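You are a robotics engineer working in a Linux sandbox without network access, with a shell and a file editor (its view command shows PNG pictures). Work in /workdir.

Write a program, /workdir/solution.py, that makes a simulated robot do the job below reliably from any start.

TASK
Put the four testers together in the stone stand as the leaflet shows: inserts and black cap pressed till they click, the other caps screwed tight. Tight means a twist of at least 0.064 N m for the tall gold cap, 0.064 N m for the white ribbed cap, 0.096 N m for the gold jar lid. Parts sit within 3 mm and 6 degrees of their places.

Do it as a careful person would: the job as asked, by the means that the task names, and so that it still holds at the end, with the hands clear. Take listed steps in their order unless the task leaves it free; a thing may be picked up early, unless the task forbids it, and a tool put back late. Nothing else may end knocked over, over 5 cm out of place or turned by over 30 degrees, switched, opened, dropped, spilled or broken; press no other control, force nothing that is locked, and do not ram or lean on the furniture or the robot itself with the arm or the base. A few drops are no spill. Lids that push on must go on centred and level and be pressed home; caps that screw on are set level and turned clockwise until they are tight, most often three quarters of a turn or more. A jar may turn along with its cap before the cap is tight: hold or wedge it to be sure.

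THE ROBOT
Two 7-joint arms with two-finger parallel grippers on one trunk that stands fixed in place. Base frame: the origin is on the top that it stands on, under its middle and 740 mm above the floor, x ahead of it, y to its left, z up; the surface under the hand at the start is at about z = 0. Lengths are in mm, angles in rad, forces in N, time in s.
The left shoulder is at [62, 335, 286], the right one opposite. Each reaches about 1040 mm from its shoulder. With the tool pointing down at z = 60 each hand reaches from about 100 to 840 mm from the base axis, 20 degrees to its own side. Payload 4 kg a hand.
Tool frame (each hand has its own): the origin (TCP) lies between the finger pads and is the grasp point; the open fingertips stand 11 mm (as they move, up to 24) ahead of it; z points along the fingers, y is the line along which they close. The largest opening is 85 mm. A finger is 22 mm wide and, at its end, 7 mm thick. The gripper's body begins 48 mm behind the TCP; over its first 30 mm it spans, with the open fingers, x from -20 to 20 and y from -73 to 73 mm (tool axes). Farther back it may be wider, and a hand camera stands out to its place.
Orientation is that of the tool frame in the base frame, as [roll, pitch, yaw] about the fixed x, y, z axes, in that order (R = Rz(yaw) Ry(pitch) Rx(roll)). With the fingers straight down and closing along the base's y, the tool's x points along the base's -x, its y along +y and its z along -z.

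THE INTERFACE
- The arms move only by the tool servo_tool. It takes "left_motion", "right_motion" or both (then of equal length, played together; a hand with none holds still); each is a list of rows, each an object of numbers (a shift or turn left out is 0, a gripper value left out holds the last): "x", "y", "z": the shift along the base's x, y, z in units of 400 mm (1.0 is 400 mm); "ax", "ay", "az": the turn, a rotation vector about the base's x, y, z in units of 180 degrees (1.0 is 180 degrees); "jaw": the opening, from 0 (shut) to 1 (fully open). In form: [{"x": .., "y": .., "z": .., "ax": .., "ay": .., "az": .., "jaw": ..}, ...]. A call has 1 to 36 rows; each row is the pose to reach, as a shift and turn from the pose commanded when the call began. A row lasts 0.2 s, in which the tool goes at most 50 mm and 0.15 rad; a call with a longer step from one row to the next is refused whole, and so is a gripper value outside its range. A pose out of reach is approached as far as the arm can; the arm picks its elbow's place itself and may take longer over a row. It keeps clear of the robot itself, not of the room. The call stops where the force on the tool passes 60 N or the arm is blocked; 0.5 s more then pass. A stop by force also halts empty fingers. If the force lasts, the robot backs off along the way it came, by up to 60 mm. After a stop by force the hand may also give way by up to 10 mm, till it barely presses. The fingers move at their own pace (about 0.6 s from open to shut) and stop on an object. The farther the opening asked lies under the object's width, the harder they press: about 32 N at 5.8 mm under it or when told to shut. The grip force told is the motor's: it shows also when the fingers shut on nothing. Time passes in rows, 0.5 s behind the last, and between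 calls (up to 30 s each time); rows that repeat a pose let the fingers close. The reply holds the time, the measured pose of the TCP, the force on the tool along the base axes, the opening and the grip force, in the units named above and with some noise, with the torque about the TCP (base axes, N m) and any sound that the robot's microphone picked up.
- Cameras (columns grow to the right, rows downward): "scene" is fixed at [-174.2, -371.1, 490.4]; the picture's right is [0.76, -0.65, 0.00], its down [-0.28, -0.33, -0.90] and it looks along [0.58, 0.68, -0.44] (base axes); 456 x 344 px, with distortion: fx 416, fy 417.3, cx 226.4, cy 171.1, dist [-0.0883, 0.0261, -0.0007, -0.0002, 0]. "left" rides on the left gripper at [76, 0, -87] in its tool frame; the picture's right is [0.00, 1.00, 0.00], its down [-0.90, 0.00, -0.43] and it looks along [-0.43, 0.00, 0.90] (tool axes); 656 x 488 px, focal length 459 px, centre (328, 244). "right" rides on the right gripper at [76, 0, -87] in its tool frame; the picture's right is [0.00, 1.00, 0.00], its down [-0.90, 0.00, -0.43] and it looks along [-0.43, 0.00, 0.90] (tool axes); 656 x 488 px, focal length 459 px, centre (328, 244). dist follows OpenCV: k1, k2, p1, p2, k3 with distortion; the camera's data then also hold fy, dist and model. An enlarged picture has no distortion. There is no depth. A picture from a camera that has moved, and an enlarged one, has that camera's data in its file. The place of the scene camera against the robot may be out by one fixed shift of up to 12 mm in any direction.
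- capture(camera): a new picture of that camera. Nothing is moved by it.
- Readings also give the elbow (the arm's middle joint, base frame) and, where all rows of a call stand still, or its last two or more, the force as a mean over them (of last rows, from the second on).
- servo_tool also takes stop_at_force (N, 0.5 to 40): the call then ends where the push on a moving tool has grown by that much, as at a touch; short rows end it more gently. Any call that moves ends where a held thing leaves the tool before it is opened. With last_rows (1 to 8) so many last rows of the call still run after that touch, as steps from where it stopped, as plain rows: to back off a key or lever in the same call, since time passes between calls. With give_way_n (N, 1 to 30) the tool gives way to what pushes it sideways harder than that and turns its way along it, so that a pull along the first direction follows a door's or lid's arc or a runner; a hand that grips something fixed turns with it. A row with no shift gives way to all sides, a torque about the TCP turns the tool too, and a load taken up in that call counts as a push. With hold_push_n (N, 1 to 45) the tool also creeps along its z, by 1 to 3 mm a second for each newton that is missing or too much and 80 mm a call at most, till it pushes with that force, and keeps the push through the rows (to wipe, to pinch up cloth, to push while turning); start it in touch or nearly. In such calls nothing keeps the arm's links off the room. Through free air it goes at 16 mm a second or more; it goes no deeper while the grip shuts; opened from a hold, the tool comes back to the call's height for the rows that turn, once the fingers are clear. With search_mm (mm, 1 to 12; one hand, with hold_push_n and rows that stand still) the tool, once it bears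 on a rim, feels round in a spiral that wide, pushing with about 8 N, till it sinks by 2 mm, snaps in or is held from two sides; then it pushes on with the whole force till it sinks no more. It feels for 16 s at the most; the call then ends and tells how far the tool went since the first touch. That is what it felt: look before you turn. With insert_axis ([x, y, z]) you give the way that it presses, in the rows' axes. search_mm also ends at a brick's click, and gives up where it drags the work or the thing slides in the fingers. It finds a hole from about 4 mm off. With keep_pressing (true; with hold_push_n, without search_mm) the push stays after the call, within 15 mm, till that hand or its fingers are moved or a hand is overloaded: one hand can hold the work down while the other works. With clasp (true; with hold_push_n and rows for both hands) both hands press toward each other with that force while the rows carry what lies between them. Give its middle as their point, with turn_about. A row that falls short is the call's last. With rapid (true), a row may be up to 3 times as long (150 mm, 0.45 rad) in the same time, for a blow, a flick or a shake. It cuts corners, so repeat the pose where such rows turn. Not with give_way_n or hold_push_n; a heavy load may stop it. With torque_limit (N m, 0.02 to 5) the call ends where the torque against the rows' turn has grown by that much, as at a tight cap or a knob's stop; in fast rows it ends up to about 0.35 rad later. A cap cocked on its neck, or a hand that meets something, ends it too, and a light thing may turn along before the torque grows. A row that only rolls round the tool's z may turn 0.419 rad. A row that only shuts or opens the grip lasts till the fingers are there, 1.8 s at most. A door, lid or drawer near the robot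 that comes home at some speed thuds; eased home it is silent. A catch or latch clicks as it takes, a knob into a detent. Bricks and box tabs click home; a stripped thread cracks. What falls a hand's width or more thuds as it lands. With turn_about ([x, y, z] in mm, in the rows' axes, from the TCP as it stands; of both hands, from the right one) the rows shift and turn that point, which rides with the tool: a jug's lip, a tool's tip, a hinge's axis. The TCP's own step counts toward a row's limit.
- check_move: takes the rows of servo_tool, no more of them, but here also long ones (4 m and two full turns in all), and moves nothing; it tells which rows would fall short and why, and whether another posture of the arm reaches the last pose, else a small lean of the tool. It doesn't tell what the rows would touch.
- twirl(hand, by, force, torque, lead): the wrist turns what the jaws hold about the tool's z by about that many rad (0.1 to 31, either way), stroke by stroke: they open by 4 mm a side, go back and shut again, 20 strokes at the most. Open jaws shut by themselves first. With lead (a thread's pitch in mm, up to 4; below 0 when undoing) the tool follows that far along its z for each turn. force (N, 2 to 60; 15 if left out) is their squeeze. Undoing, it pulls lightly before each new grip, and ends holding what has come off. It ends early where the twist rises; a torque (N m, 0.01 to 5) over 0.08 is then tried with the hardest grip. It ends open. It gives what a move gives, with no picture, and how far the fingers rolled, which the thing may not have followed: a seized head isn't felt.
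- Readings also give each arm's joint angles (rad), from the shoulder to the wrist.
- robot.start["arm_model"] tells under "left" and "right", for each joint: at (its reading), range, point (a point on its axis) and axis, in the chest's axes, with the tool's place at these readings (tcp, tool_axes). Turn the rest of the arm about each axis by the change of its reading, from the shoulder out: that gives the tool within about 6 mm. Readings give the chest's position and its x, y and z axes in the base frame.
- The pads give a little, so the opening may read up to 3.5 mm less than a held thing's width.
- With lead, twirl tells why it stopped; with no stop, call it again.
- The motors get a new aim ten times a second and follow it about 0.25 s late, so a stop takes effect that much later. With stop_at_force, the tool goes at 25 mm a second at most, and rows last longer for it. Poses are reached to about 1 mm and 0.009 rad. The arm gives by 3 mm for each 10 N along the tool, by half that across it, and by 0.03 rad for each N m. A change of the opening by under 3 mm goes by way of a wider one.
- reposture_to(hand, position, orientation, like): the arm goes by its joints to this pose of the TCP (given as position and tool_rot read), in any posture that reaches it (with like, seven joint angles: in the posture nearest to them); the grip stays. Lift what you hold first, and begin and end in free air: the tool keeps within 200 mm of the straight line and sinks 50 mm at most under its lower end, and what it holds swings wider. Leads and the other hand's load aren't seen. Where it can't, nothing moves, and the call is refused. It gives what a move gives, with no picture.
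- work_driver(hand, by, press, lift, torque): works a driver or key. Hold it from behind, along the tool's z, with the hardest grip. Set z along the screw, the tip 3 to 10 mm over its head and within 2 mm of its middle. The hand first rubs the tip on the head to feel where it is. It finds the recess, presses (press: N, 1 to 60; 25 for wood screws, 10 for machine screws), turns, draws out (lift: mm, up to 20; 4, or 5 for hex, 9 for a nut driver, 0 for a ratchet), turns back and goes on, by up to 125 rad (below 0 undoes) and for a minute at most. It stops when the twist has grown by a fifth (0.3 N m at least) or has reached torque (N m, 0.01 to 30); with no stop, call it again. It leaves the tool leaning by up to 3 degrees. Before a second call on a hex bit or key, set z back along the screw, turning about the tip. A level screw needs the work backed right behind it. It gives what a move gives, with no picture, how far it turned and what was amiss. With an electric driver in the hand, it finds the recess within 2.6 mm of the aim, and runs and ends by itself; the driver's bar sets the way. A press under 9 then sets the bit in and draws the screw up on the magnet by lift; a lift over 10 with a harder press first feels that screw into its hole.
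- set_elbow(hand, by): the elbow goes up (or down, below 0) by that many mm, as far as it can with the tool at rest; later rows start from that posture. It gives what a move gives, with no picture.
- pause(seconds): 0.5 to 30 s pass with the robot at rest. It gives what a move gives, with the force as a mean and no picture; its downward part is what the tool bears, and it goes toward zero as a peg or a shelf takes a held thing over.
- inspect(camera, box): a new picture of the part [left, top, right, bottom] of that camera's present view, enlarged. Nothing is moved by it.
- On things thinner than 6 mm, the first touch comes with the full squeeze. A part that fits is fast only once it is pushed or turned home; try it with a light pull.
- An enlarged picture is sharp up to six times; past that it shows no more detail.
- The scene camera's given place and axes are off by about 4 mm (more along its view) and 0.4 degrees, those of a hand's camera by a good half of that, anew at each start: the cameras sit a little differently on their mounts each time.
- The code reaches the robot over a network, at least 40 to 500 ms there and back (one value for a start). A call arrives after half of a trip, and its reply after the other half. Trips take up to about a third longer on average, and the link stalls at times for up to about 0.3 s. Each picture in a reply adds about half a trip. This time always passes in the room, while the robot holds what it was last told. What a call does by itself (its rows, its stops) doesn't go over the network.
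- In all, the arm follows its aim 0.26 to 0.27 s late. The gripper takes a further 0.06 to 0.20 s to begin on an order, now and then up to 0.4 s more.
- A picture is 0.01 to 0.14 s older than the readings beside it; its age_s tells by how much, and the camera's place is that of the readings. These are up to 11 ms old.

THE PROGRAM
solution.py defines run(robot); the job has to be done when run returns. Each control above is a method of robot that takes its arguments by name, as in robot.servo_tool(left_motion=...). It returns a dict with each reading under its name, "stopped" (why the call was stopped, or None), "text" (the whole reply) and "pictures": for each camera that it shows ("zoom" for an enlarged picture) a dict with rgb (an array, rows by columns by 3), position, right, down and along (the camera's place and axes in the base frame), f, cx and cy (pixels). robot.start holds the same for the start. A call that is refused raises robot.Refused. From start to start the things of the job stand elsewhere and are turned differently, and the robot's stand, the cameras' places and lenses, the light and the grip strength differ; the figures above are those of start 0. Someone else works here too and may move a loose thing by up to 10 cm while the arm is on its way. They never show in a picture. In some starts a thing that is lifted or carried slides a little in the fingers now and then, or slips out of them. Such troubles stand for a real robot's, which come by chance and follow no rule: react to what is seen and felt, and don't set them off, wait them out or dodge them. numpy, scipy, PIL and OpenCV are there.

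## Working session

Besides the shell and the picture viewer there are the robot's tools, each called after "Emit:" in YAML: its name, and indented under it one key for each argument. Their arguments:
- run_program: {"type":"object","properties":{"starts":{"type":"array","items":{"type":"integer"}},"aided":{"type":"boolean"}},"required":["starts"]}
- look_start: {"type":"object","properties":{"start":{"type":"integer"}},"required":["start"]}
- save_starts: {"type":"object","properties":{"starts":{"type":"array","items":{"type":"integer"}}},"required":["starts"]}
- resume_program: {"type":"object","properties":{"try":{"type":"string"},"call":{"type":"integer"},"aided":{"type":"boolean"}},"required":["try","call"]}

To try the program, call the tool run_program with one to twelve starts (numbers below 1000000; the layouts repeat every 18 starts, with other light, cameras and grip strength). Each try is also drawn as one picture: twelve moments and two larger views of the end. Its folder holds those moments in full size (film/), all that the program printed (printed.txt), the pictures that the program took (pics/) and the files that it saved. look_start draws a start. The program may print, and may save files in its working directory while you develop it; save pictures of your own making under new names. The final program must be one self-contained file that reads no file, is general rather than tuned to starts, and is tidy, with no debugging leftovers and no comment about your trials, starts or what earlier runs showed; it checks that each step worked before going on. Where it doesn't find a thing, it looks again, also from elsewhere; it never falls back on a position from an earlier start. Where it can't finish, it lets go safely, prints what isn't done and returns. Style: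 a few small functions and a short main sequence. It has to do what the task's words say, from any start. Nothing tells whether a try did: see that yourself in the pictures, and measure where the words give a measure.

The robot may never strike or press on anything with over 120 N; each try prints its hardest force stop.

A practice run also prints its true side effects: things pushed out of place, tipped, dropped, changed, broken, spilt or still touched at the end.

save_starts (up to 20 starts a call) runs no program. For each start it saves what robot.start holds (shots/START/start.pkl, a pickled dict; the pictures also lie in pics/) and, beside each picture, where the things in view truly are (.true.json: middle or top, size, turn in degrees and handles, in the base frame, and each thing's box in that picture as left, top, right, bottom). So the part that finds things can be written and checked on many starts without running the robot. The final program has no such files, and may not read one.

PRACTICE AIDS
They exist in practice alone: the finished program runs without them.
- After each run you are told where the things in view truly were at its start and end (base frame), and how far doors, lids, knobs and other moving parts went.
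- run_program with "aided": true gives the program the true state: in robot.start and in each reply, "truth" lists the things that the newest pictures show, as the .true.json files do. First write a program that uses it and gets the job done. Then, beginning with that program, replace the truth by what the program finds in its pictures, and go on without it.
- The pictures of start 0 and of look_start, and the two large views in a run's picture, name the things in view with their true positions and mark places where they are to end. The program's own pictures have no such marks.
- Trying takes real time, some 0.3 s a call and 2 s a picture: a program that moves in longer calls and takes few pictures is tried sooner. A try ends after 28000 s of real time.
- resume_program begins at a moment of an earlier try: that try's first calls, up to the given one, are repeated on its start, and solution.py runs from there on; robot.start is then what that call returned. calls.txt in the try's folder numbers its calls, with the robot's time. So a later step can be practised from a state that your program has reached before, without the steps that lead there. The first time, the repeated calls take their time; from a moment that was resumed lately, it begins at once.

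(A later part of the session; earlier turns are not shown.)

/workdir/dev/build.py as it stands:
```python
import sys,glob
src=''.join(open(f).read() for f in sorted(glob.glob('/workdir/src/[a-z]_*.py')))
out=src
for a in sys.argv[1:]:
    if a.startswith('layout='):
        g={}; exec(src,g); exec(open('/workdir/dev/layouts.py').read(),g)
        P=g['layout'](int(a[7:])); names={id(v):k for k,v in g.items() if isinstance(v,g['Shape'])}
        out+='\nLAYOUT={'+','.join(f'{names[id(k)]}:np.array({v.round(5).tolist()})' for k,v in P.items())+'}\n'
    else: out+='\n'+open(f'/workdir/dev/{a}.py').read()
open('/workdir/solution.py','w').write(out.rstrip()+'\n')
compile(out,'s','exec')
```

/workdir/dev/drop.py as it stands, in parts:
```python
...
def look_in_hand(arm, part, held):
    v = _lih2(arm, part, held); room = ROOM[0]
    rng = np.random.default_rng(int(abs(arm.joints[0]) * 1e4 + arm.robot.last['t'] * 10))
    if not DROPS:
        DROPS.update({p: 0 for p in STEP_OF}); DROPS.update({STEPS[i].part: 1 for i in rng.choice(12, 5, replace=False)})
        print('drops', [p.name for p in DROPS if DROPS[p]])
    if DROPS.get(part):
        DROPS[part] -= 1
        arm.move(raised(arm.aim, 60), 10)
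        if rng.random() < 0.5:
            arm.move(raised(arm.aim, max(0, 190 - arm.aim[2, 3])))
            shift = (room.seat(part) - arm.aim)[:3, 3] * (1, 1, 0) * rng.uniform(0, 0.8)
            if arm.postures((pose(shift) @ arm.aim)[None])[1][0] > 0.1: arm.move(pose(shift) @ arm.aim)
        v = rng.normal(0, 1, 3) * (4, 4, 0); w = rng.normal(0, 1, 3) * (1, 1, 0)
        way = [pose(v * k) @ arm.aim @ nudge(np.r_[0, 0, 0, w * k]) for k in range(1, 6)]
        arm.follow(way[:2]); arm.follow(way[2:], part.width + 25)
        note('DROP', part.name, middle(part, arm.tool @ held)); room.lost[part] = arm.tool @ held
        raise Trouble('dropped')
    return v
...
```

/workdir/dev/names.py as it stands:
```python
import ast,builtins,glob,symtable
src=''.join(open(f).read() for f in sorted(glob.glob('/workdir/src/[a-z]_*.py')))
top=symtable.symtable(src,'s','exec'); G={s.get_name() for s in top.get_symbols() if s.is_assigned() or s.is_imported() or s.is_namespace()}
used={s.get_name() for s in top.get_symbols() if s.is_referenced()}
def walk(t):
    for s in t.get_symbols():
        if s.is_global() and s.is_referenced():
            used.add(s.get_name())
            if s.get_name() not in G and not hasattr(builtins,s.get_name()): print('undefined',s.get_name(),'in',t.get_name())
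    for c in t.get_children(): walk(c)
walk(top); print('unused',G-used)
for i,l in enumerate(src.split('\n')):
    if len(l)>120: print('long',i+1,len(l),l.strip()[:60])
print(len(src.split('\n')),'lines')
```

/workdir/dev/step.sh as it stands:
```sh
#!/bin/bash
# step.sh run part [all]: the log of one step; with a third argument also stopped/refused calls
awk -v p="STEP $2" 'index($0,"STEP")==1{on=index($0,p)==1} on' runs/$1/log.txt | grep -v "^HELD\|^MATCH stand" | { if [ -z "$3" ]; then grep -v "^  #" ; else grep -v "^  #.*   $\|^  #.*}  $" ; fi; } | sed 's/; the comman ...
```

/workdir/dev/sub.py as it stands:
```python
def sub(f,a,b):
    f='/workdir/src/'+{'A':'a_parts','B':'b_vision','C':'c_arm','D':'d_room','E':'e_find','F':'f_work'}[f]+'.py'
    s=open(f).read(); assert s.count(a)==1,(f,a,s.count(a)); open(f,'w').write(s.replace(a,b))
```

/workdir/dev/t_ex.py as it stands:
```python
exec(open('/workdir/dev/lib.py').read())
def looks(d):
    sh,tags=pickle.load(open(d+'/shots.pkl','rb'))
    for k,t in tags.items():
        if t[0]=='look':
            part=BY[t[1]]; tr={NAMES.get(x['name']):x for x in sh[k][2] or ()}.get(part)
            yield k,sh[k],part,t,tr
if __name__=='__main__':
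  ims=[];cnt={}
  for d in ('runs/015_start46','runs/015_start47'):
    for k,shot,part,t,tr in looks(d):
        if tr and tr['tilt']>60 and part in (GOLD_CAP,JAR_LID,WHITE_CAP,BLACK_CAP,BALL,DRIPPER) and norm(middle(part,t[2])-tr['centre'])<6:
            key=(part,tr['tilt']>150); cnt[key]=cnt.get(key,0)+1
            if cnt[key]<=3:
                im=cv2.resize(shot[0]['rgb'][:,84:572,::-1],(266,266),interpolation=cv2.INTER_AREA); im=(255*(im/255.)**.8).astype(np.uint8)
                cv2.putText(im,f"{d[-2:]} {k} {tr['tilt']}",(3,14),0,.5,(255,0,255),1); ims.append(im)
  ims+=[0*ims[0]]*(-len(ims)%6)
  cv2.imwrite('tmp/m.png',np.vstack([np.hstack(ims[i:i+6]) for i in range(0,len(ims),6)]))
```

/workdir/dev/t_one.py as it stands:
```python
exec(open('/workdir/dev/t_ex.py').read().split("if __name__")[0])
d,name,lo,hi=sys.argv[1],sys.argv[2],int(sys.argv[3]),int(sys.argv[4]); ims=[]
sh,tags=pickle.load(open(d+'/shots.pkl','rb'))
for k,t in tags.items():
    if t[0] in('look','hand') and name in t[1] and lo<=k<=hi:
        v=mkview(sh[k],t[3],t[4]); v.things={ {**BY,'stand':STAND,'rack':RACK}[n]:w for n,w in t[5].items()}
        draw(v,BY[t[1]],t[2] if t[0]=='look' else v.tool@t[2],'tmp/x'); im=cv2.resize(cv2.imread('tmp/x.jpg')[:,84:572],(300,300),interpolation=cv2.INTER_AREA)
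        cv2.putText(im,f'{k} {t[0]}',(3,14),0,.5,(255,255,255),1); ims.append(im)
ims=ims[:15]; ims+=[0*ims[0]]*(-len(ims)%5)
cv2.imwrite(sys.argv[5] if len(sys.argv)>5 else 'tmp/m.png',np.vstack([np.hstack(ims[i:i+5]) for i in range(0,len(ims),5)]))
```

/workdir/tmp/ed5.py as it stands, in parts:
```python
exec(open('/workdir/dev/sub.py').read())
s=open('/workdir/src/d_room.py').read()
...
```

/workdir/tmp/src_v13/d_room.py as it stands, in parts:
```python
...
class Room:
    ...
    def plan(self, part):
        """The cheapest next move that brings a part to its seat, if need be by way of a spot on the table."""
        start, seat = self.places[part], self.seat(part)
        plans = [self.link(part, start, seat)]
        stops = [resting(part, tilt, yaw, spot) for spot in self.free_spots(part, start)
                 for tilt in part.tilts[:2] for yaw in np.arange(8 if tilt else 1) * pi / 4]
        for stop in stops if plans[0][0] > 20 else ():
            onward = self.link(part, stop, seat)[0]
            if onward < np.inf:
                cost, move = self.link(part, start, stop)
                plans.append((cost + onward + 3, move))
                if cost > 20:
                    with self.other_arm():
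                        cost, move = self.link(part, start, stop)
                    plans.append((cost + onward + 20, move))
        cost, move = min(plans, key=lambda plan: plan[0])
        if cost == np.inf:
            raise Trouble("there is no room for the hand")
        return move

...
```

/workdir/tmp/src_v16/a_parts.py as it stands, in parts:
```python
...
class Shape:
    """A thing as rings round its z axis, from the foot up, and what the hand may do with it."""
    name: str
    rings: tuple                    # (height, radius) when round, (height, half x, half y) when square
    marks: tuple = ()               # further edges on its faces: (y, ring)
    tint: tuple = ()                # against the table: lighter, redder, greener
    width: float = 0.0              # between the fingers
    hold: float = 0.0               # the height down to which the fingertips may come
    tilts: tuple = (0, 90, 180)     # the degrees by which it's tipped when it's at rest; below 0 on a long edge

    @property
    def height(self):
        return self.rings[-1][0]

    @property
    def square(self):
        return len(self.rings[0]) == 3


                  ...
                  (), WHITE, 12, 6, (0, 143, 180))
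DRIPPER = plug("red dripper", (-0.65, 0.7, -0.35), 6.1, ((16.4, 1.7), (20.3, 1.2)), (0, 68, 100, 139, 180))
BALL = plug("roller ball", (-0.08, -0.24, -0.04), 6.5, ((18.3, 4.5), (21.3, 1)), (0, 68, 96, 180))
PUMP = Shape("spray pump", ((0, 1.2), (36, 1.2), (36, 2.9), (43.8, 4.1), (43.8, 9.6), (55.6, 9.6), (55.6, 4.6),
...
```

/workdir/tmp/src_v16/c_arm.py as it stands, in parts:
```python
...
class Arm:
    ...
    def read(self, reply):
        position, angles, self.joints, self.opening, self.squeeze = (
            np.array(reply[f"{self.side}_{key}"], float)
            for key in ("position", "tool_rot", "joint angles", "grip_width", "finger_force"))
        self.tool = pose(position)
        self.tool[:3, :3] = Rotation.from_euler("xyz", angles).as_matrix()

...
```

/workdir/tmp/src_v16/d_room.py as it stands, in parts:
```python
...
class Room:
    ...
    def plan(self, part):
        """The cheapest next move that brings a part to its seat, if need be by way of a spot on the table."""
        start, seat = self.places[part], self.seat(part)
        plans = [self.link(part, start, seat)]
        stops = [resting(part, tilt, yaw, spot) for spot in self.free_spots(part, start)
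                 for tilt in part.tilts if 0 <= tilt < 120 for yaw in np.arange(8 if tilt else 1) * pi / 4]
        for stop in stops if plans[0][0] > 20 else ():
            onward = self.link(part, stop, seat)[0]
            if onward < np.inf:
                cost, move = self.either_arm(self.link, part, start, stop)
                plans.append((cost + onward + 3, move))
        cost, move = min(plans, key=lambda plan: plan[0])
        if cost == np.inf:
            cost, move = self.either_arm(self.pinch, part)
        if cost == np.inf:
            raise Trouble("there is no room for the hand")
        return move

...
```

Emit:
run_program:
  starts: [71,72,73,76]
  aided: true

```text
start 71: the program ran to its end; ended at 1593 s after 700 calls; force stops 0; side effects: none; picture: runs/027_start71/film.png
truly, at the start (base frame, mm): square roll-on bottle middle [354.0, 132.0, 32.0], turned -133.0 degrees; square spray bottle middle [199.0, 459.0, 34.0], turned -165.0 degrees; square oil bottle middle [366.0, 395.0, 26.0], turned 167.0 degrees; square cream jar middle [490.0, 442.0, 19.0], turned 37.0 degrees; roller ball middle [401.0, 313.0, 54.0], turned -90.0 degrees; tall gold cap middle [430.0, -35.0, 15.0], turned -45.0 degrees; spray pump middle [390.0, 469.0, 10.0], turned -144.0 degrees; black spray cap middle [386.0, 45.0, 16.0], turned 130.0 degrees; red dripper middle [401.0, 217.0, 53.0], turned -90.0 degrees; white ribbed cap middle [492.0, 345.0, 14.0], turned 96.0 degrees; inner lid middle [124.0, 402.0, 7.0], turned -161.0 degrees; gold jar lid middle [126.0, 229.0, 11.0], turned 57.0 degrees; teal t-shirt middle [445.0, 704.0, 18.0]; yellow basket middle [436.0, 705.0, 23.0], turned 90.0 degrees; folded teal t-shirt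 middle [181.0, 690.0, 31.0], turned -89.0 degrees; brush cup middle [266.0, -80.0, 50.0], turned -85.0 degrees
truly, at the end (base frame, mm): square roll-on bottle middle [276.0, 318.0, 56.0], turned -1.0 degrees; square spray bottle middle [276.0, 262.0, 58.0], turned 90.0 degrees; square oil bottle middle [276.0, 206.0, 50.0], turned 92.0 degrees; square cream jar middle [276.0, 150.0, 43.0], turned 180.0 degrees; tall gold cap middle [276.0, 318.0, 91.0], turned 134.0 degrees; black spray cap middle [276.0, 262.0, 96.0], turned -164.0 degrees; white ribbed cap middle [276.0, 206.0, 78.0], turned 38.0 degrees; gold jar lid middle [276.0, 150.0, 63.0], turned -25.0 degrees; right post wall middle [278.0, -285.0, 90.0], turned -90.0 degrees
drops ['cream jar', 'roll-on bottle', 'inner lid', 'gold jar lid', 'black cap']
find cream jar 147.0
find cream jar 277.0
find roll-on bottle 479.7
fetch roll-on bottle
put back roll-on bottle 561.5
find roll-on bottle 589.0
find inner lid 743.3
find gold jar lid 1083.9
find black cap 1368.8
find black cap 1455.4
The four testers are together.

start 72: the program ran to its end; ended at 1630 s after 658 calls; force stops 0; side effects: none; picture: runs/027_start72/film.png
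truly, at the start (base frame, mm): square roll-on bottle middle [350.0, 347.0, 32.0], turned 149.0 degrees; square spray bottle middle [472.0, 330.0, 34.0], turned -90.0 degrees; square oil bottle middle [150.0, 205.0, 26.0], turned 65.0 degrees; square cream jar middle [447.0, 434.0, 19.0], turned 72.0 degrees; roller ball middle [401.0, 313.0, 54.0], turned -90.0 degrees; tall gold cap middle [240.0, 68.0, 15.0], turned 91.0 degrees; spray pump middle [290.0, 465.0, 10.0], turned -160.0 degrees; black spray cap middle [72.0, 71.0, 16.0], turned 176.0 degrees; red dripper middle [401.0, 217.0, 53.0], turned -90.0 degrees; white ribbed cap middle [280.0, 25.0, 14.0], turned 61.0 degrees; inner lid middle [442.0, -25.0, 7.0], turned 132.0 degrees; gold jar lid middle [396.0, 75.0, 11.0], turned 23.0 degrees; brush cup middle [266.0, -80.0, 50.0], turned -85.0 degrees; teal t-shirt middle [445.0, 704.0, 18.0]; yellow basket middle [436.0, 705.0, 23.0], turned 90.0 degrees; pocket divider middle [446.0, -160.0, 42.0], turned 90.0 degrees
truly, at the end (base frame, mm): square roll-on bottle middle [276.0, 318.0, 56.0], turned -92.0 degrees; square spray bottle middle [276.0, 262.0, 58.0], turned 90.0 degrees; square oil bottle middle [276.0, 206.0, 50.0], turned -91.0 degrees; square cream jar middle [276.0, 150.0, 43.0], turned -179.0 degrees; tall gold cap middle [276.0, 318.0, 91.0], turned 90.0 degrees; black spray cap middle [276.0, 262.0, 96.0], turned 165.0 degrees; white ribbed cap middle [276.0, 206.0, 78.0], turned -166.0 degrees; gold jar lid middle [276.0, 150.0, 63.0], turned -110.0 degrees; right post wall middle [278.0, -285.0, 90.0], turned -90.0 degrees
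drops ['cream jar', 'oil bottle', 'roll-on bottle', 'inner lid', 'black cap']
find cream jar 164.3
find oil bottle 295.0
find roll-on bottle 486.6
find roll-on bottle 638.6
find inner lid 689.5
find black cap 1268.5
fetch black cap
put back black cap 1360.3
find black cap 1379.9
find black cap 1475.5
The four testers are together.

start 73: the program ran to its end; ended at 1415 s after 672 calls; force stops 0; side effects: none; picture: runs/027_start73/film.png
truly, at the start (base frame, mm): square roll-on bottle middle [491.0, 353.0, 32.0], turned 58.0 degrees; square spray bottle middle [348.0, 296.0, 34.0], turned -121.0 degrees; square oil bottle middle [450.0, 245.0, 26.0], turned -17.0 degrees; square cream jar middle [208.0, 310.0, 19.0], turned -29.0 degrees; roller ball middle [401.0, 213.0, 54.0], turned -90.0 degrees; tall gold cap middle [399.0, 55.0, 15.0], turned -12.0 degrees; black spray cap middle [189.0, 151.0, 16.0], turned 80.0 degrees; red dripper middle [401.0, 117.0, 53.0], turned -90.0 degrees; white ribbed cap middle [199.0, 57.0, 14.0], turned 167.0 degrees; inner lid middle [440.0, -66.0, 7.0], turned -64.0 degrees; gold jar lid middle [318.0, -75.0, 11.0], turned 25.0 degrees; stone tester stand middle [276.0, 130.0, 20.0], turned -90.0 degrees; teal t-shirt middle [445.0, 604.0, 18.0]; yellow basket middle [436.0, 605.0, 23.0], turned 90.0 degrees; tester leaflet middle [645.0, 95.0, 133.0], turned -90.0 degrees; brush cup middle [266.0, -180.0, 50.0], turned -85.0 degrees
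truly, at the end (base frame, mm): square roll-on bottle middle [276.0, 218.0, 56.0], turned -91.0 degrees; square spray bottle middle [276.0, 162.0, 58.0], turned -180.0 degrees; square oil bottle middle [276.0, 106.0, 50.0], turned 92.0 degrees; square cream jar middle [276.0, 50.0, 43.0], turned 1.0 degrees; tall gold cap middle [276.0, 218.0, 91.0], turned 75.0 degrees; black spray cap middle [276.0, 162.0, 96.0], turned 96.0 degrees; white ribbed cap middle [276.0, 106.0, 78.0], turned -100.0 degrees; gold jar lid middle [276.0, 50.0, 63.0], turned -166.0 degrees; right post wall middle [278.0, -385.0, 90.0], turned -90.0 degrees; left post wall middle [278.0, -349.0, 90.0], turned -90.0 degrees; sloping side wall middle [278.0, -304.0, 52.0], turned -90.0 degrees
drops ['oil bottle', 'spray bottle', 'roll-on bottle', 'spray pump', 'tall gold cap']
find oil bottle 165.0
find spray bottle 317.9
find roll-on bottle 413.1
find red dripper 617.5
find spray pump 747.2
find tall gold cap 1191.5
fetch tall gold cap
put back tall gold cap 1254.6
find tall gold cap 1271.9
The four testers are together.

start 76: the program ran to its end; ended at 2333 s after 1007 calls; force stops 0; side effects: none; picture: runs/027_start76/film.png
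truly, at the start (base frame, mm): square roll-on bottle middle [317.0, 369.0, 32.0], turned 90.0 degrees; square spray bottle middle [155.0, 267.0, 34.0], turned 21.0 degrees; square oil bottle middle [228.0, 416.0, 26.0], turned -158.0 degrees; square cream jar middle [371.0, 335.0, 19.0], turned 70.0 degrees; roller ball middle [401.0, 263.0, 54.0], turned -90.0 degrees; tall gold cap middle [362.0, 43.0, 15.0], turned 174.0 degrees; spray pump middle [162.0, 166.0, 10.0], turned 89.0 degrees; black spray cap middle [433.0, 83.0, 16.0], turned -34.0 degrees; red dripper middle [401.0, 167.0, 53.0], turned -90.0 degrees; white ribbed cap middle [431.0, 32.0, 14.0], turned -150.0 degrees; inner lid middle [490.0, 68.0, 7.0], turned 78.0 degrees; gold jar lid middle [244.0, -28.0, 11.0], turned -60.0 degrees; tester leaflet middle [650.0, 188.0, 133.0], turned -90.0 degrees; stone tester stand middle [276.0, 180.0, 20.0], turned -90.0 degrees; brush cup middle [266.0, -130.0, 50.0], turned -85.0 degrees; pocket divider middle [446.0, -210.0, 42.0], turned 90.0 degrees
truly, at the end (base frame, mm): square roll-on bottle middle [276.0, 268.0, 56.0], turned 1.0 degrees; square spray bottle middle [276.0, 212.0, 58.0], turned 90.0 degrees; square oil bottle middle [276.0, 156.0, 50.0], turned 90.0 degrees; square cream jar middle [276.0, 100.0, 43.0], turned -89.0 degrees; roller ball middle [352.0, 405.0, 7.0], turned 168.0 degrees; tall gold cap middle [276.0, 268.0, 91.0], turned -63.0 degrees; black spray cap middle [276.0, 212.0, 96.0], turned -60.0 degrees; white ribbed cap middle [276.0, 156.0, 78.0], turned 167.0 degrees; gold jar lid middle [276.0, 100.0, 63.0], turned 63.0 degrees; right post wall middle [278.0, -335.0, 90.0], turned -90.0 degrees; left post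 wall middle [278.0, -299.0, 90.0], turned -90.0 degrees
drops ['inner lid', 'red dripper', 'roller ball', 'white ribbed cap', 'black cap']
find cream jar 136.2
find inner lid 344.1
find red dripper 448.4
find roller ball 722.1
fetch roller ball
put back roller ball 824.9
find roller ball 845.5
find roller ball 941.1
find roller ball 1067.2
find roller ball 1167.2
find roller ball 1272.5
FAILED roller ball it isn't where it should be
find white ribbed cap 1699.0
fetch white ribbed cap
put back white ribbed cap 1764.2
find white ribbed cap 1783.7
find black cap 1996.4
put back black cap 2093.9
find black cap 2113.2
find black cap 2199.3
The four testers are together.
```

```bash
cd /workdir; bash dev/step.sh 027_start76 "roller" | grep -v "^SIGHT" | cut -c1-135; echo; bash dev/step.sh 027_start76 "black" | grep -v "^SIGHT"| cut -c1-135;  export OMP_NUM_THREADS=1; python dev/t_one.py runs/027_start76 roller 0 2000
```

```text
STEP roller ball 701.7
CARRY roller ball left [275.8 267.9 91.6] tilt=0 slopes 0 0
MATCH roller ball 0.81 [400.8 262.8 53.7] tilt=0 ([401.0, 263.0, 54.0], -90.0, 0, [43.0, 64.0])
DROP roller ball [321.29 266.46 166.57]
TROUBLE carry dropped
FIND roller ball
MATCH roller ball 0.15 [283.6 126. 47.1] tilt=96 ([352.0, 237.0, 7.0], 159.0, 96, [-3.0, 17.0])
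EXAMINE roller ball [277.5 132.1 47.1] tilt=96 False
MATCH roller ball 0.43 [350.9 236. 7.1] tilt=96 ([352.0, 237.0, 7.0], 159.0, 96, [-3.0, 17.0])
EXAMINE roller ball [350.3 237.8 10.6] tilt=180 True
FETCH roller ball
MATCH roller ball 0.65 [351.9 236.6 7.1] tilt=96 ([352.0, 237.0, 7.0], 159.0, 96, [-3.0, 17.0])
PUTBACK roller ball
TROUBLE fetch_out no grasp fits it as it lies
FIND roller ball
MATCH roller ball 0.46 [452.3 379.7 7.1] tilt=96 ([452.0, 380.0, 7.0], 75.0, 94, [-3.0, 17.0])
EXAMINE roller ball [454.2 380.1 10.6] tilt=180 True
CARRY roller ball left [450. 380. 8.1] tilt=68 slopes 1 27
MATCH roller ball 0.69 [451.8 380. 7.1] tilt=96 ([452.0, 380.0, 7.0], 75.0, 94, [-3.0, 17.0])
MATCH roller ball 0.25 [452.8 378. 8.1] tilt=68 ([452.0, 378.0, 7.0], 21.0, 96, [-3.0, 17.0])
TROUBLE look_at it isn't where it should be
FIND roller ball
MATCH roller ball 0.21 [565.8 285.4 7.1] tilt=96 ([452.0, 378.0, 7.0], 21.0, 96, [-3.0, 17.0])
EXAMINE roller ball [564.7 280. 8.1] tilt=68 False
MATCH roller ball 0.73 [452.2 377.8 7.1] tilt=96 ([452.0, 378.0, 7.0], 21.0, 96, [-3.0, 17.0])
EXAMINE roller ball [453.1 375.5 10.7] tilt=180 True
CARRY roller ball left [450. 380. 8.1] tilt=68 slopes 11 17
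MATCH roller ball 0.71 [452.3 378. 7.1] tilt=96 ([452.0, 378.0, 7.0], 21.0, 96, [-3.0, 17.0])
MATCH roller ball 0.32 [445.6 384.3 8.1] tilt=68 ([446.0, 384.0, 7.0], -157.0, 96, [-3.0, 17.0])
TROUBLE look_at it isn't where it should be
FIND roller ball
MATCH roller ball 0.64 [446.3 383.8 7.1] tilt=96 ([446.0, 384.0, 7.0], -157.0, 96, [-3.0, 17.0])
EXAMINE roller ball [443.1 385.8 10.6] tilt=0 True
CARRY roller ball left [450. 380. 8.1] tilt=68 slopes 11 17
MATCH roller ball 0.65 [446.3 383.7 7.1] tilt=96 ([446.0, 384.0, 7.0], -157.0, 96, [-3.0, 17.0])
MATCH roller ball 0.40 [447.6 384.9 8.1] tilt=68 ([447.0, 384.0, 7.0], 172.0, 95, [-4.0, 18.0])
CARRY roller ball left [275.8 267.9 91.6] tilt=0 slopes 3 65
MATCH roller ball 0.31 [447.3 384.9 8.1] tilt=68 ([447.0, 384.0, 7.0], 172.0, 95, [-4.0, 18.0])
TROUBLE look_at it isn't where it should be
FIND roller ball
MATCH roller ball 0.51 [447.5 384.5 7.1] tilt=96 ([447.0, 384.0, 7.0], 172.0, 95, [-4.0, 18.0])
EXAMINE roller ball [446.4 386.4 10.7] tilt=180 True
CARRY roller ball left [350. 400. 8.1] tilt=68 slopes 19 47
MATCH roller ball 0.67 [447.2 383.6 7.1] tilt=96 ([447.0, 384.0, 7.0], 172.0, 95, [-4.0, 18.0])
MATCH roller ball 0.46 [344.7 405.7 8.1] tilt=68 ([347.0, 403.0, 7.0], -141.0, 96, [-4.0, 18.0])
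CARRY roller ball left [275.8 267.9 91.6] tilt=0 slopes 13 55
MATCH roller ball 0.32 [346.7 404.5 8.1] tilt=68 ([347.0, 403.0, 7.0], -141.0, 96, [-4.0, 18.0])
TROUBLE look_at it isn't where it should be
FIND roller ball
MATCH roller ball 0.14 [489.3 484.8 7.1] tilt=96 ([347.0, 403.0, 7.0], -141.0, 96, [-4.0, 18.0])
EXAMINE roller ball [484.2 483.5 7.1] tilt=96 False
MATCH roller ball 0.14 [463.5 485. 7.1] tilt=96 ([347.0, 403.0, 7.0], -141.0, 96, [-4.0, 18.0])
EXAMINE roller ball [470.6 483.2 7.1] tilt=96 False
MATCH roller ball 0.17 [567.1 343.7 7.1] tilt=96 ([347.0, 403.0, 7.0], -141.0, 96, [-4.0, 18.0])
EXAMINE roller ball [562.6 344.1 8.1] tilt=68 False
MATCH roller ball 0.10 [537. 474. 8.1] tilt=68 ([347.0, 403.0, 7.0], -141.0, 96, [-4.0, 18.0])
EXAMINE roller ball [530.9 468.2 7.1] tilt=96 False
MATCH roller ball 0.08 [429.3 469.3 7.1] tilt=96 ([347.0, 403.0, 7.0], -141.0, 96, [-4.0, 18.0])
EXAMINE roller ball [421.5 467.9 7.1] tilt=96 False
MATCH roller ball 0.10 [454.5 471.3 7.1] tilt=96 ([347.0, 403.0, 7.0], -141.0, 96, [-4.0, 18.0])
EXAMINE roller ball [447.6 468. 7.1] tilt=96 False
MATCH roller ball 0.51 [346.7 403.8 7.1] tilt=96 ([347.0, 403.0, 7.0], -141.0, 96, [-4.0, 18.0])
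EXAMINE roller ball [345. 403.2 10.6] tilt=180 True
CARRY roller ball left [350. 400. 8.1] tilt=68 slopes 9 37
MATCH roller ball 0.68 [346.8 403.5 7.1] tilt=96 ([347.0, 403.0, 7.0], -141.0, 96, [-4.0, 18.0])
MATCH roller ball 0.40 [352.4 406.6 8.1] tilt=68 ([352.0, 405.0, 7.0], 168.0, 96, [-3.0, 17.0])
CARRY roller ball left [275.8 267.9 91.6] tilt=0 slopes 3 65
MATCH roller ball 0.34 [352.3 405.1 8.1] tilt=68 ([352.0, 405.0, 7.0], 168.0, 96, [-3.0, 17.0])
TROUBLE look_at it isn't where it should be
FAILED roller ball it isn't where it should be

STEP black cap 1971.8
CARRY black cap left [275.9 211.9 97.3] tilt=0 slopes 35 35
MATCH black cap 0.87 [433.8 83.2 15.5] tilt=0 ([433.0, 83.0, 16.0], -34.0, 0, [0.0, 31.0])
DROP black cap [421.38 148.32 169.17]
TROUBLE carry dropped
FIND black cap
MATCH black cap 0.66 [405. 119.8 12.5] tilt=90 ([405.0, 120.0, 13.0], -8.0, 90, [-5.0, 30.0])
EXAMINE black cap [404.5 119.7 12.5] tilt=90 True
CARRY black cap left [275.9 211.9 97.3] tilt=0 slopes 45 45
MATCH black cap 0.79 [404.6 119.8 12.5] tilt=90 ([405.0, 120.0, 13.0], -8.0, 90, [-5.0, 30.0])
LIKE 0.53
TROUBLE insert it didn't go in
PUTBACK black cap
FIND black cap
MATCH black cap 0.60 [471.2 60. 12.5] tilt=90 ([471.0, 60.0, 12.0], -53.0, 90, [-6.0, 30.0])
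EXAMINE black cap [471.4 59.6 12.5] tilt=90 True
CARRY black cap left [275.9 211.9 97.3] tilt=0 slopes 45 45
MATCH black cap 0.77 [471.2 60.4 12.5] tilt=90 ([471.0, 60.0, 12.0], -53.0, 90, [-6.0, 30.0])
LIKE 0.58
MATCH black cap 0.32 [275.6 212. 97.3] tilt=0 ([276.0, 212.0, 96.0], -60.0, 0, [81.0, 112.0])
TROUBLE look_at it isn't where it should be
FIND black cap
MATCH black cap 0.58 [275.4 211.3 97.3] tilt=0 ([276.0, 212.0, 96.0], -60.0, 0, [81.0, 112.0])
MATCH black cap 0.65 [276. 210.5 97.3] tilt=0 ([276.0, 212.0, 96.0], -60.0, 0, [81.0, 112.0])
DONE black cap True 0.0
```

```bash
cd /workdir; for a in "71 cream" "71 black" "72 roll-on" "72 black"; do set -- $a; bash dev/step.sh 027_start$1 "$2" | grep -v "^SIGHT\|^EXAM\|carry dropped" | cut -c1-135; done
```

```text
STEP cream jar 100.8
CARRY cream jar left [275.9 150.2 42.4] tilt=0 slopes 8 8
MATCH cream jar 0.77 [490.7 442.4 18.4] tilt=0 ([490.0, 442.0, 19.0], 37.0, 0, [0.0, 37.0])
DROP cream jar [476.38 470.76 78.94]
FIND cream jar
MATCH cream jar 0.59 [523.3 484.4 21. ] tilt=90 ([523.0, 484.0, 21.0], -142.0, 90, [0.0, 42.0])
CARRY cream jar left [470. 120. 21.] tilt=90 slopes 35 35
MATCH cream jar 0.74 [524.6 485.2 21. ] tilt=90 ([523.0, 484.0, 21.0], -142.0, 90, [0.0, 42.0])
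MATCH cream jar 0.86 [471. 119.7 21. ] tilt=90 ([471.0, 121.0, 21.0], 104.0, 90, [0.0, 42.0])
CARRY cream jar left [275.9 150.2 42.4] tilt=0 slopes 35 55
MATCH cream jar 0.77 [471. 121. 21.] tilt=90 ([471.0, 121.0, 21.0], 104.0, 90, [0.0, 42.0])
TROUBLE squeeze the fingers didn't get hold of it
FIND cream jar
MATCH cream jar 0.54 [493.5 195.7 21. ] tilt=90 ([494.0, 196.0, 21.0], 105.0, 90, [0.0, 42.0])
CARRY cream jar left [275.9 150.2 42.4] tilt=0 slopes 35 55
MATCH cream jar 0.74 [493.4 195.2 21. ] tilt=90 ([494.0, 196.0, 21.0], 105.0, 90, [0.0, 42.0])
LIKE 0.64
MATCH cream jar 0.68 [275. 151.4 42.4] tilt=0 ([276.0, 150.0, 43.0], 180.0, 0, [24.0, 61.0])
DONE cream jar False 0.0
STEP black cap 1347.9
CARRY black cap left [276.1 262.2 97.3] tilt=0 slopes 35 35
MATCH black cap 0.87 [385.6 44.3 15.5] tilt=0 ([386.0, 45.0, 16.0], 130.0, 0, [0.0, 31.0])
DROP black cap [383.39 69.41 75.51]
FIND black cap
MATCH black cap 0.69 [361. 49.8 12.5] tilt=90 ([361.0, 50.0, 13.0], 110.0, 90, [-4.0, 30.0])
CARRY black cap left [276.1 262.2 97.3] tilt=0 slopes 35 55
MATCH black cap 0.71 [361.2 49.9 12.5] tilt=90 ([361.0, 50.0, 13.0], 110.0, 90, [-4.0, 30.0])
LIKE 0.57
MATCH black cap 0.39 [276.1 260.8 97.3] tilt=0 ([276.0, 262.0, 96.0], -164.0, 0, [81.0, 112.0])
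TROUBLE look_at it isn't where it should be
FIND black cap
MATCH black cap 0.50 [276.3 262.1 97.3] tilt=0 ([276.0, 262.0, 96.0], -164.0, 0, [81.0, 112.0])
MATCH black cap 0.77 [276.9 261.4 97.3] tilt=0 ([276.0, 262.0, 96.0], -164.0, 0, [81.0, 112.0])
DONE black cap True 0.0
STEP roll-on bottle 461.7
CARRY roll-on bottle left [276. 318. 55.5] tilt=0 slopes 8 8
MATCH roll-on bottle 0.68 [349. 347.4 31.5] tilt=0 ([350.0, 347.0, 32.0], 149.0, 0, [0.0, 63.0])
DROP roll-on bottle [332.95 350.7 90.56]
FIND roll-on bottle
MATCH roll-on bottle 0.45 [373.9 411.3 11. ] tilt=90 ([373.0, 410.0, 11.0], -119.0, 90, [0.0, 22.0])
CARRY roll-on bottle left [450. 440. 11.] tilt=90 slopes 5 5
MATCH roll-on bottle 0.47 [373. 411.4 11. ] tilt=90 ([373.0, 410.0, 11.0], -119.0, 90, [0.0, 22.0])
MATCH roll-on bottle 0.47 [449.9 440.4 11. ] tilt=90 ([450.0, 440.0, 11.0], 133.0, 90, [0.0, 22.0])
CARRY roll-on bottle left [276. 318. 55.5] tilt=0 slopes 45 45
MATCH roll-on bottle 0.48 [450.7 439.9 11. ] tilt=90 ([450.0, 440.0, 11.0], 133.0, 90, [0.0, 22.0])
LIKE 0.47
MATCH roll-on bottle 0.35 [276.1 318.2 55.5] tilt=0 ([276.0, 318.0, 56.0], -90.0, 0, [24.0, 87.0])
TROUBLE look_at it isn't where it should be
FIND roll-on bottle
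MATCH roll-on bottle 0.57 [275.4 317.6 55.5] tilt=0 ([276.0, 318.0, 56.0], -90.0, 0, [24.0, 87.0])
DONE roll-on bottle False 0.0
STEP black cap 1245.2
CARRY black cap left [276. 262. 97.3] tilt=0 slopes 35 35
MATCH black cap 0.79 [71.6 70.4 15.5] tilt=0 ([72.0, 71.0, 16.0], 176.0, 0, [0.0, 31.0])
DROP black cap [62.67 62.2 76.89]
FIND black cap
MATCH black cap 0.63 [64.4 14.8 12.5] tilt=90 ([64.0, 15.0, 13.0], 30.0, 90, [-4.0, 29.0])
FETCH black cap
MATCH black cap 0.82 [64.3 14.5 12.5] tilt=90 ([64.0, 15.0, 13.0], 30.0, 90, [-4.0, 29.0])
PUTBACK black cap
TROUBLE fetch_out no grasp fits it as it lies
FIND black cap
MATCH black cap 0.53 [394.2 15.6 12.5] tilt=90 ([394.0, 16.0, 12.0], 63.0, 90, [-3.0, 27.0])
CARRY black cap left [276. 262. 97.3] tilt=0 slopes 38 55
MATCH black cap 0.76 [393.7 15.9 12.5] tilt=90 ([394.0, 16.0, 12.0], 63.0, 90, [-3.0, 27.0])
LIKE 0.53
MATCH black cap 0.38 [277.1 264. 97.3] tilt=0 ([276.0, 262.0, 96.0], 164.0, 0, [81.0, 112.0])
TROUBLE look_at it isn't where it should be
FIND black cap
MATCH black cap 0.56 [277.2 262.1 97.3] tilt=0 ([276.0, 262.0, 96.0], 164.0, 0, [81.0, 112.0])
MATCH black cap 0.75 [276.3 260.5 97.3] tilt=0 ([276.0, 262.0, 96.0], 164.0, 0, [81.0, 112.0])
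DONE black cap True 0.0
```

```bash
cd /workdir; cat > tmp/ed6.py <<'EOF'
exec(open('/workdir/dev/sub.py').read())
sub('A','(0, 68, 100, 139, 180)','(0, 100, 68, 139, 180)')
sub('A','(0, 68, 96, 180)','(0, 96, 68, 180)')
sub('A',"# the degrees by which it's tipped when it's at rest; below 0 on a long edge","# the degrees by which it's tipped at rest, steadiest first; below 0 on a long edge")
sub('D','for tilt in part.tilts if 0 <= tilt < 120 for','for tilt in part.tilts[:2] for')
EOF
python tmp/ed6.py; sed -i 's/rng.choice(12, 5, replace=False)/rng.choice(12, 6, replace=False, p=np.array([1, 1, 1, 1, 2, 3, 3, 3, 1, 1, 1, 1]) \/ 19)/' dev/drop.py; python dev/names.py; python dev/build.py hook trace drop; awk 'length>120' src/*.py
```

```text
unused {'run'}
1339 lines
```

Emit:
run_program:
  starts: [74,75,79,82]
  aided: true

```text
start 74: the program ran to its end; ended at 2543 s after 1085 calls; force stops 0; side effects: none; picture: runs/028_start74/film.png
truly, at the start (base frame, mm): square roll-on bottle middle [145.0, 640.0, 32.0], turned -174.0 degrees; square spray bottle middle [332.0, 746.0, 34.0], turned -97.0 degrees; square oil bottle middle [430.0, 772.0, 26.0], turned -124.0 degrees; square cream jar middle [24.0, 654.0, 19.0], turned 82.0 degrees; roller ball middle [401.0, 613.0, 54.0], turned -90.0 degrees; tall gold cap middle [459.0, 575.0, 15.0], turned 41.0 degrees; spray pump middle [348.0, 438.0, 10.0], turned -175.0 degrees; black spray cap middle [500.0, 450.0, 16.0], turned 52.0 degrees; red dripper middle [401.0, 517.0, 53.0], turned -90.0 degrees; white ribbed cap middle [188.0, 537.0, 14.0], turned 27.0 degrees; inner lid middle [418.0, 702.0, 7.0], turned 159.0 degrees; gold jar lid middle [201.0, 359.0, 11.0], turned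 -180.0 degrees; right post wall middle [278.0, 15.0, 90.0], turned -90.0 degrees; left post wall middle [278.0, 51.0, 90.0], turned -90.0 degrees; pocket divider middle [446.0, 44.0, 42.0], turned -90.0 degrees; pocket front middle [401.0, 44.0, 32.0], turned -90.0 degrees
truly, at the end (base frame, mm): square roll-on bottle middle [276.0, 618.0, 56.0], turned 180.0 degrees; square spray bottle middle [276.0, 562.0, 58.0], turned 90.0 degrees; square oil bottle middle [276.0, 506.0, 50.0], turned 2.0 degrees; square cream jar middle [276.0, 450.0, 43.0], turned 1.0 degrees; roller ball middle [276.0, 618.0, 91.0], turned 159.0 degrees; tall gold cap middle [151.0, 679.0, 41.0], turned 101.0 degrees; spray pump middle [276.0, 562.0, 73.0], turned 45.0 degrees; black spray cap middle [152.0, 682.0, 16.0], turned 92.0 degrees; white ribbed cap middle [276.0, 506.0, 78.0], turned 164.0 degrees; gold jar lid middle [276.0, 450.0, 63.0], turned 48.0 degrees
drops ['spray bottle', 'inner lid', 'spray pump', 'roller ball', 'black cap', 'tall gold cap']
find spray bottle 236.9
find inner lid 420.8
find inner lid 506.1
find spray pump 692.0
fetch spray pump
put back spray pump 770.9
find spray pump 789.1
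find roller ball 964.7
fetch roller ball
put back roller ball 1053.1
find roller ball 1073.5
find black cap 1473.4
put back black cap 1569.7
find black cap 1588.8
put back black cap 1683.6
find black cap 1699.5
put back black cap 1793.2
find black cap 1809.1
put back black cap 1896.3
find black cap 1913.2
put back black cap 2003.5
FAILED black cap it didn't go in
find tall gold cap 2051.5
put back tall gold cap 2146.8
find tall gold cap 2166.9
find tall gold cap 2355.6
FAILED tall gold cap it's nowhere to be seen
The four testers are together.

start 75: the program ran to its end; ended at 1891 s after 756 calls; force stops 0; side effects: none; picture: runs/028_start75/film.png
truly, at the start (base frame, mm): square roll-on bottle middle [467.0, 434.0, 32.0], turned -59.0 degrees; square spray bottle middle [391.0, 721.0, 34.0], turned 150.0 degrees; square oil bottle middle [301.0, 454.0, 26.0], turned -90.0 degrees; square cream jar middle [78.0, 656.0, 19.0], turned -49.0 degrees; roller ball middle [351.0, 563.0, 54.0], turned -90.0 degrees; tall gold cap middle [43.0, 432.0, 15.0], turned -58.0 degrees; spray pump middle [332.0, 242.0, 10.0], turned -78.0 degrees; black spray cap middle [428.0, 598.0, 16.0], turned -3.0 degrees; red dripper middle [351.0, 467.0, 53.0], turned -90.0 degrees; white ribbed cap middle [302.0, 577.0, 14.0], turned -36.0 degrees; inner lid middle [212.0, 288.0, 7.0], turned -91.0 degrees; gold jar lid middle [434.0, 367.0, 11.0], turned 55.0 degrees; pocket divider middle [396.0, -6.0, 42.0], turned -90.0 degrees; pocket front middle [351.0, -6.0, 32.0], turned -90.0 degrees; arched mirror middle [440.0, 42.0, 43.0], turned -90.0 degrees; pocket divider middle [396.0, 90.0, 42.0], turned 90.0 degrees
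truly, at the end (base frame, mm): square roll-on bottle middle [226.0, 568.0, 56.0], turned 178.0 degrees; square spray bottle middle [226.0, 512.0, 58.0], turned -90.0 degrees; square oil bottle middle [226.0, 456.0, 50.0], turned 2.0 degrees; square cream jar middle [226.0, 400.0, 43.0], turned 1.0 degrees; tall gold cap middle [226.0, 568.0, 91.0], turned 105.0 degrees; spray pump middle [226.0, 512.0, 73.0], turned 105.0 degrees; black spray cap middle [226.0, 512.0, 96.0], turned -73.0 degrees; white ribbed cap middle [226.0, 456.0, 78.0], turned -124.0 degrees; gold jar lid middle [226.0, 400.0, 63.0], turned 17.0 degrees
drops ['cream jar', 'inner lid', 'red dripper', 'spray pump', 'gold jar lid', 'black cap']
find cream jar 178.0
find inner lid 481.9
find red dripper 614.9
fetch red dripper
put back red dripper 696.2
find red dripper 714.6
fetch red dripper
put back red dripper 801.6
find red dripper 831.3
find red dripper 979.1
find spray pump 1055.3
find gold jar lid 1300.2
find black cap 1684.2
The four testers are together.

start 79: the program ran to its end; ended at 1605 s after 684 calls; force stops 0; side effects: none; picture: runs/028_start79/film.png
truly, at the start (base frame, mm): square roll-on bottle middle [413.0, 430.0, 32.0], turned -5.0 degrees; square spray bottle middle [176.0, 370.0, 34.0], turned -7.0 degrees; square oil bottle middle [347.0, 216.0, 26.0], turned 90.0 degrees; square cream jar middle [306.0, 349.0, 19.0], turned 173.0 degrees; roller ball middle [401.0, 263.0, 54.0], turned -90.0 degrees; tall gold cap middle [505.0, 227.0, 15.0], turned -50.0 degrees; spray pump middle [457.0, -72.0, 10.0], turned 137.0 degrees; black spray cap middle [355.0, 74.0, 16.0], turned -101.0 degrees; red dripper middle [401.0, 167.0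, 53.0], turned -90.0 degrees; white ribbed cap middle [345.0, 261.0, 14.0], turned -9.0 degrees; inner lid middle [411.0, 34.0, 7.0], turned 92.0 degrees; gold jar lid middle [182.0, 63.0, 11.0], turned 79.0 degrees; tester leaflet middle [649.0, 242.0, 133.0], turned -90.0 degrees; stone tester stand middle [276.0, 180.0, 20.0], turned -90.0 degrees; teal t-shirt middle [445.0, 654.0, 18.0]; yellow basket middle [436.0, 655.0, 23.0], turned 90.0 degrees
truly, at the end (base frame, mm): square roll-on bottle middle [276.0, 268.0, 56.0], turned -179.0 degrees; square spray bottle middle [276.0, 212.0, 58.0], turned -1.0 degrees; square oil bottle middle [276.0, 156.0, 50.0], turned 0.0 degrees; square cream jar middle [276.0, 100.0, 43.0], turned 91.0 degrees; tall gold cap middle [276.0, 268.0, 91.0], turned -66.0 degrees; black spray cap middle [276.0, 212.0, 96.0], turned -73.0 degrees; white ribbed cap middle [276.0, 156.0, 78.0], turned 96.0 degrees; gold jar lid middle [276.0, 100.0, 63.0], turned -115.0 degrees; right post wall middle [278.0, -335.0, 90.0], turned -90.0 degrees
drops ['spray bottle', 'roll-on bottle', 'inner lid', 'gold jar lid', 'black cap', 'tall gold cap']
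find spray bottle 232.0
find roll-on bottle 453.8
find inner lid 645.1
find gold jar lid 963.4
find black cap 1262.9
find tall gold cap 1390.5
The four testers are together.

start 82: the program ran to its end; ended at 1938 s after 839 calls; force stops 0; side effects: none; picture: runs/028_start82/film.png
truly, at the start (base frame, mm): square spray bottle middle [362.0, 385.0, 34.0], turned -51.0 degrees; square oil bottle middle [333.0, 306.0, 26.0], turned 12.0 degrees; square cream jar middle [248.0, -41.0, 19.0], turned -56.0 degrees; roller ball middle [401.0, 213.0, 54.0], turned -90.0 degrees; tall gold cap middle [218.0, -115.0, 15.0], turned 93.0 degrees; spray pump middle [475.0, 16.0, 10.0], turned 12.0 degrees; black spray cap middle [348.0, 131.0, 16.0], turned -174.0 degrees; red dripper middle [401.0, 117.0, 53.0], turned -90.0 degrees; white ribbed cap middle [469.0, 253.0, 14.0], turned 11.0 degrees; inner lid middle [422.0, -48.0, 7.0], turned -75.0 degrees; gold jar lid middle [164.0, 225.0, 11.0], turned -91.0 degrees; teal t-shirt middle [445.0, 604.0, 18.0]; yellow basket middle [436.0, 605.0, 23.0], turned 90.0 degrees; brush cup middle [266.0, -180.0, 50.0], turned -85.0 degrees; stone tester stand middle [276.0, 130.0, 20.0], turned -90.0 degrees; tester leaflet middle [647.0, 148.0, 133.0], turned -91.0 degrees
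truly, at the end (base frame, mm): square roll-on bottle middle [276.0, 218.0, 56.0], turned 88.0 degrees; square spray bottle middle [276.0, 162.0, 58.0], turned -89.0 degrees; square oil bottle middle [276.0, 106.0, 50.0], turned -88.0 degrees; square cream jar middle [276.0, 50.0, 43.0], turned -89.0 degrees; roller ball middle [276.0, 218.0, 91.0], turned 46.0 degrees; tall gold cap middle [276.0, 218.0, 91.0], turned 1.0 degrees; black spray cap middle [276.0, 162.0, 96.0], turned 97.0 degrees; white ribbed cap middle [276.0, 106.0, 78.0], turned -108.0 degrees; gold jar lid middle [276.0, 50.0, 63.0], turned -149.0 degrees; right post wall middle [278.0, -385.0, 90.0], turned -90.0 degrees; left post wall middle [278.0, -349.0, 90.0], turned -90.0 degrees; sloping side wall middle [278.0, -304.0, 52.0], turned -90.0 degrees
drops ['cream jar', 'roll-on bottle', 'inner lid', 'red dripper', 'spray pump', 'roller ball']
find cream jar 149.4
find roll-on bottle 450.3
fetch roll-on bottle
put back roll-on bottle 546.5
find roll-on bottle 566.5
find inner lid 962.4
find red dripper 1071.8
find spray pump 1189.0
find spray pump 1270.9
find roller ball 1444.6
The four testers are together.
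```

```bash
cd /workdir; bash dev/step.sh 028_start74 "black" | grep -v "^SIGHT\|^EXAM\|carry dropped" | cut -c1-135; bash dev/step.sh 028_start74 "tall" | grep -v "^SIGHT\|^EXAM\|carry dropped" | cut -c1-135 | head -16;  export OMP_NUM_THREADS=1; python dev/t_one.py runs/028_start74 black 0 2000
```

```text
STEP black cap 1444.2
CARRY black cap left [275.6 562.1 97.3] tilt=0 slopes 35 35
MATCH black cap 0.81 [499.2 449.8 15.5] tilt=0 ([500.0, 450.0, 16.0], 52.0, 0, [0.0, 31.0])
DROP black cap [470.31 441.44 74.95]
FIND black cap
MATCH black cap 0.74 [499.5 315. 15.5] tilt=0 ([499.0, 315.0, 16.0], -43.0, 180, [0.0, 31.0])
CARRY black cap left [275.6 562.1 97.3] tilt=0 slopes 35 35
MATCH black cap 0.77 [499.7 314.2 15.5] tilt=0 ([499.0, 315.0, 16.0], -43.0, 180, [0.0, 31.0])
LIKE 0.64
TROUBLE insert it didn't go in
PUTBACK black cap
FIND black cap
MATCH black cap 0.72 [349.7 319.8 15.5] tilt=0 ([351.0, 320.0, 16.0], -178.0, 180, [0.0, 31.0])
CARRY black cap left [275.6 562.1 97.3] tilt=0 slopes 35 35
MATCH black cap 0.79 [349.9 319.1 15.5] tilt=0 ([351.0, 320.0, 16.0], -178.0, 180, [0.0, 31.0])
LIKE 0.62
TROUBLE insert it didn't go in
PUTBACK black cap
FIND black cap
MATCH black cap 0.76 [148.6 680.4 15.5] tilt=0 ([149.0, 680.0, 16.0], -43.0, 180, [0.0, 31.0])
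CARRY black cap left [275.6 562.1 97.3] tilt=0 slopes 35 35
MATCH black cap 0.77 [147.8 680.3 15.5] tilt=0 ([149.0, 680.0, 16.0], -43.0, 180, [0.0, 31.0])
LIKE 0.62
TROUBLE insert it didn't go in
PUTBACK black cap
FIND black cap
MATCH black cap 0.84 [148.4 680.2 15.5] tilt=0 ([149.0, 680.0, 16.0], 92.0, 180, [0.0, 31.0])
CARRY black cap left [275.6 562.1 97.3] tilt=0 slopes 8 8
MATCH black cap 0.89 [148.4 680.1 15.5] tilt=0 ([149.0, 680.0, 16.0], 92.0, 180, [0.0, 31.0])
LIKE 0.45
TROUBLE insert it didn't go in
PUTBACK black cap
FIND black cap
MATCH black cap 0.75 [149.9 681.2 15.5] tilt=0 ([150.0, 681.0, 16.0], 92.0, 180, [0.0, 31.0])
CARRY black cap left [275.6 562.1 97.3] tilt=0 slopes 8 8
MATCH black cap 0.88 [150. 680.9 15.5] tilt=0 ([150.0, 681.0, 16.0], 92.0, 180, [0.0, 31.0])
LIKE 0.49
TROUBLE insert it didn't go in
PUTBACK black cap
FAILED black cap it didn't go in
STEP tall gold cap 2020.8
CARRY tall gold cap left [275.5 618.1 94.7] tilt=0 slopes 0 0
MATCH tall gold cap 0.88 [458.9 575. 14.7] tilt=0 ([459.0, 575.0, 15.0], 41.0, 0, [0.0, 29.0])
DROP tall gold cap [473.43 587.32 74.69]
FIND tall gold cap
MATCH tall gold cap 0.59 [467.4 553.1 10.4] tilt=90 ([467.0, 553.0, 11.0], 7.0, 90, [-4.0, 25.0])
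CARRY tall gold cap left [275.5 618.1 94.7] tilt=0 slopes 38 55
MATCH tall gold cap 0.69 [467.2 553.8 10.4] tilt=90 ([467.0, 553.0, 11.0], 7.0, 90, [-4.0, 25.0])
LIKE 0.32
TROUBLE insert it didn't go in
PUTBACK tall gold cap
FIND tall gold cap
MATCH tall gold cap 0.37 [150.3 685. 10.4] tilt=90 ([151.0, 679.0, 41.0], 101.0, 89, [28.0, 54.0])
MATCH tall gold cap 0.43 [150. 680.7 14.6] tilt=0 ([151.0, 679.0, 41.0], 101.0, 89, [28.0, 54.0])
CARRY tall gold cap left [275.5 618.1 94.7] tilt=0 slopes 25 25
MATCH tall gold cap 0.19 [151.2 683.7 14.6] tilt=0 ([151.0, 679.0, 41.0], 101.0, 89, [28.0, 54.0])
```

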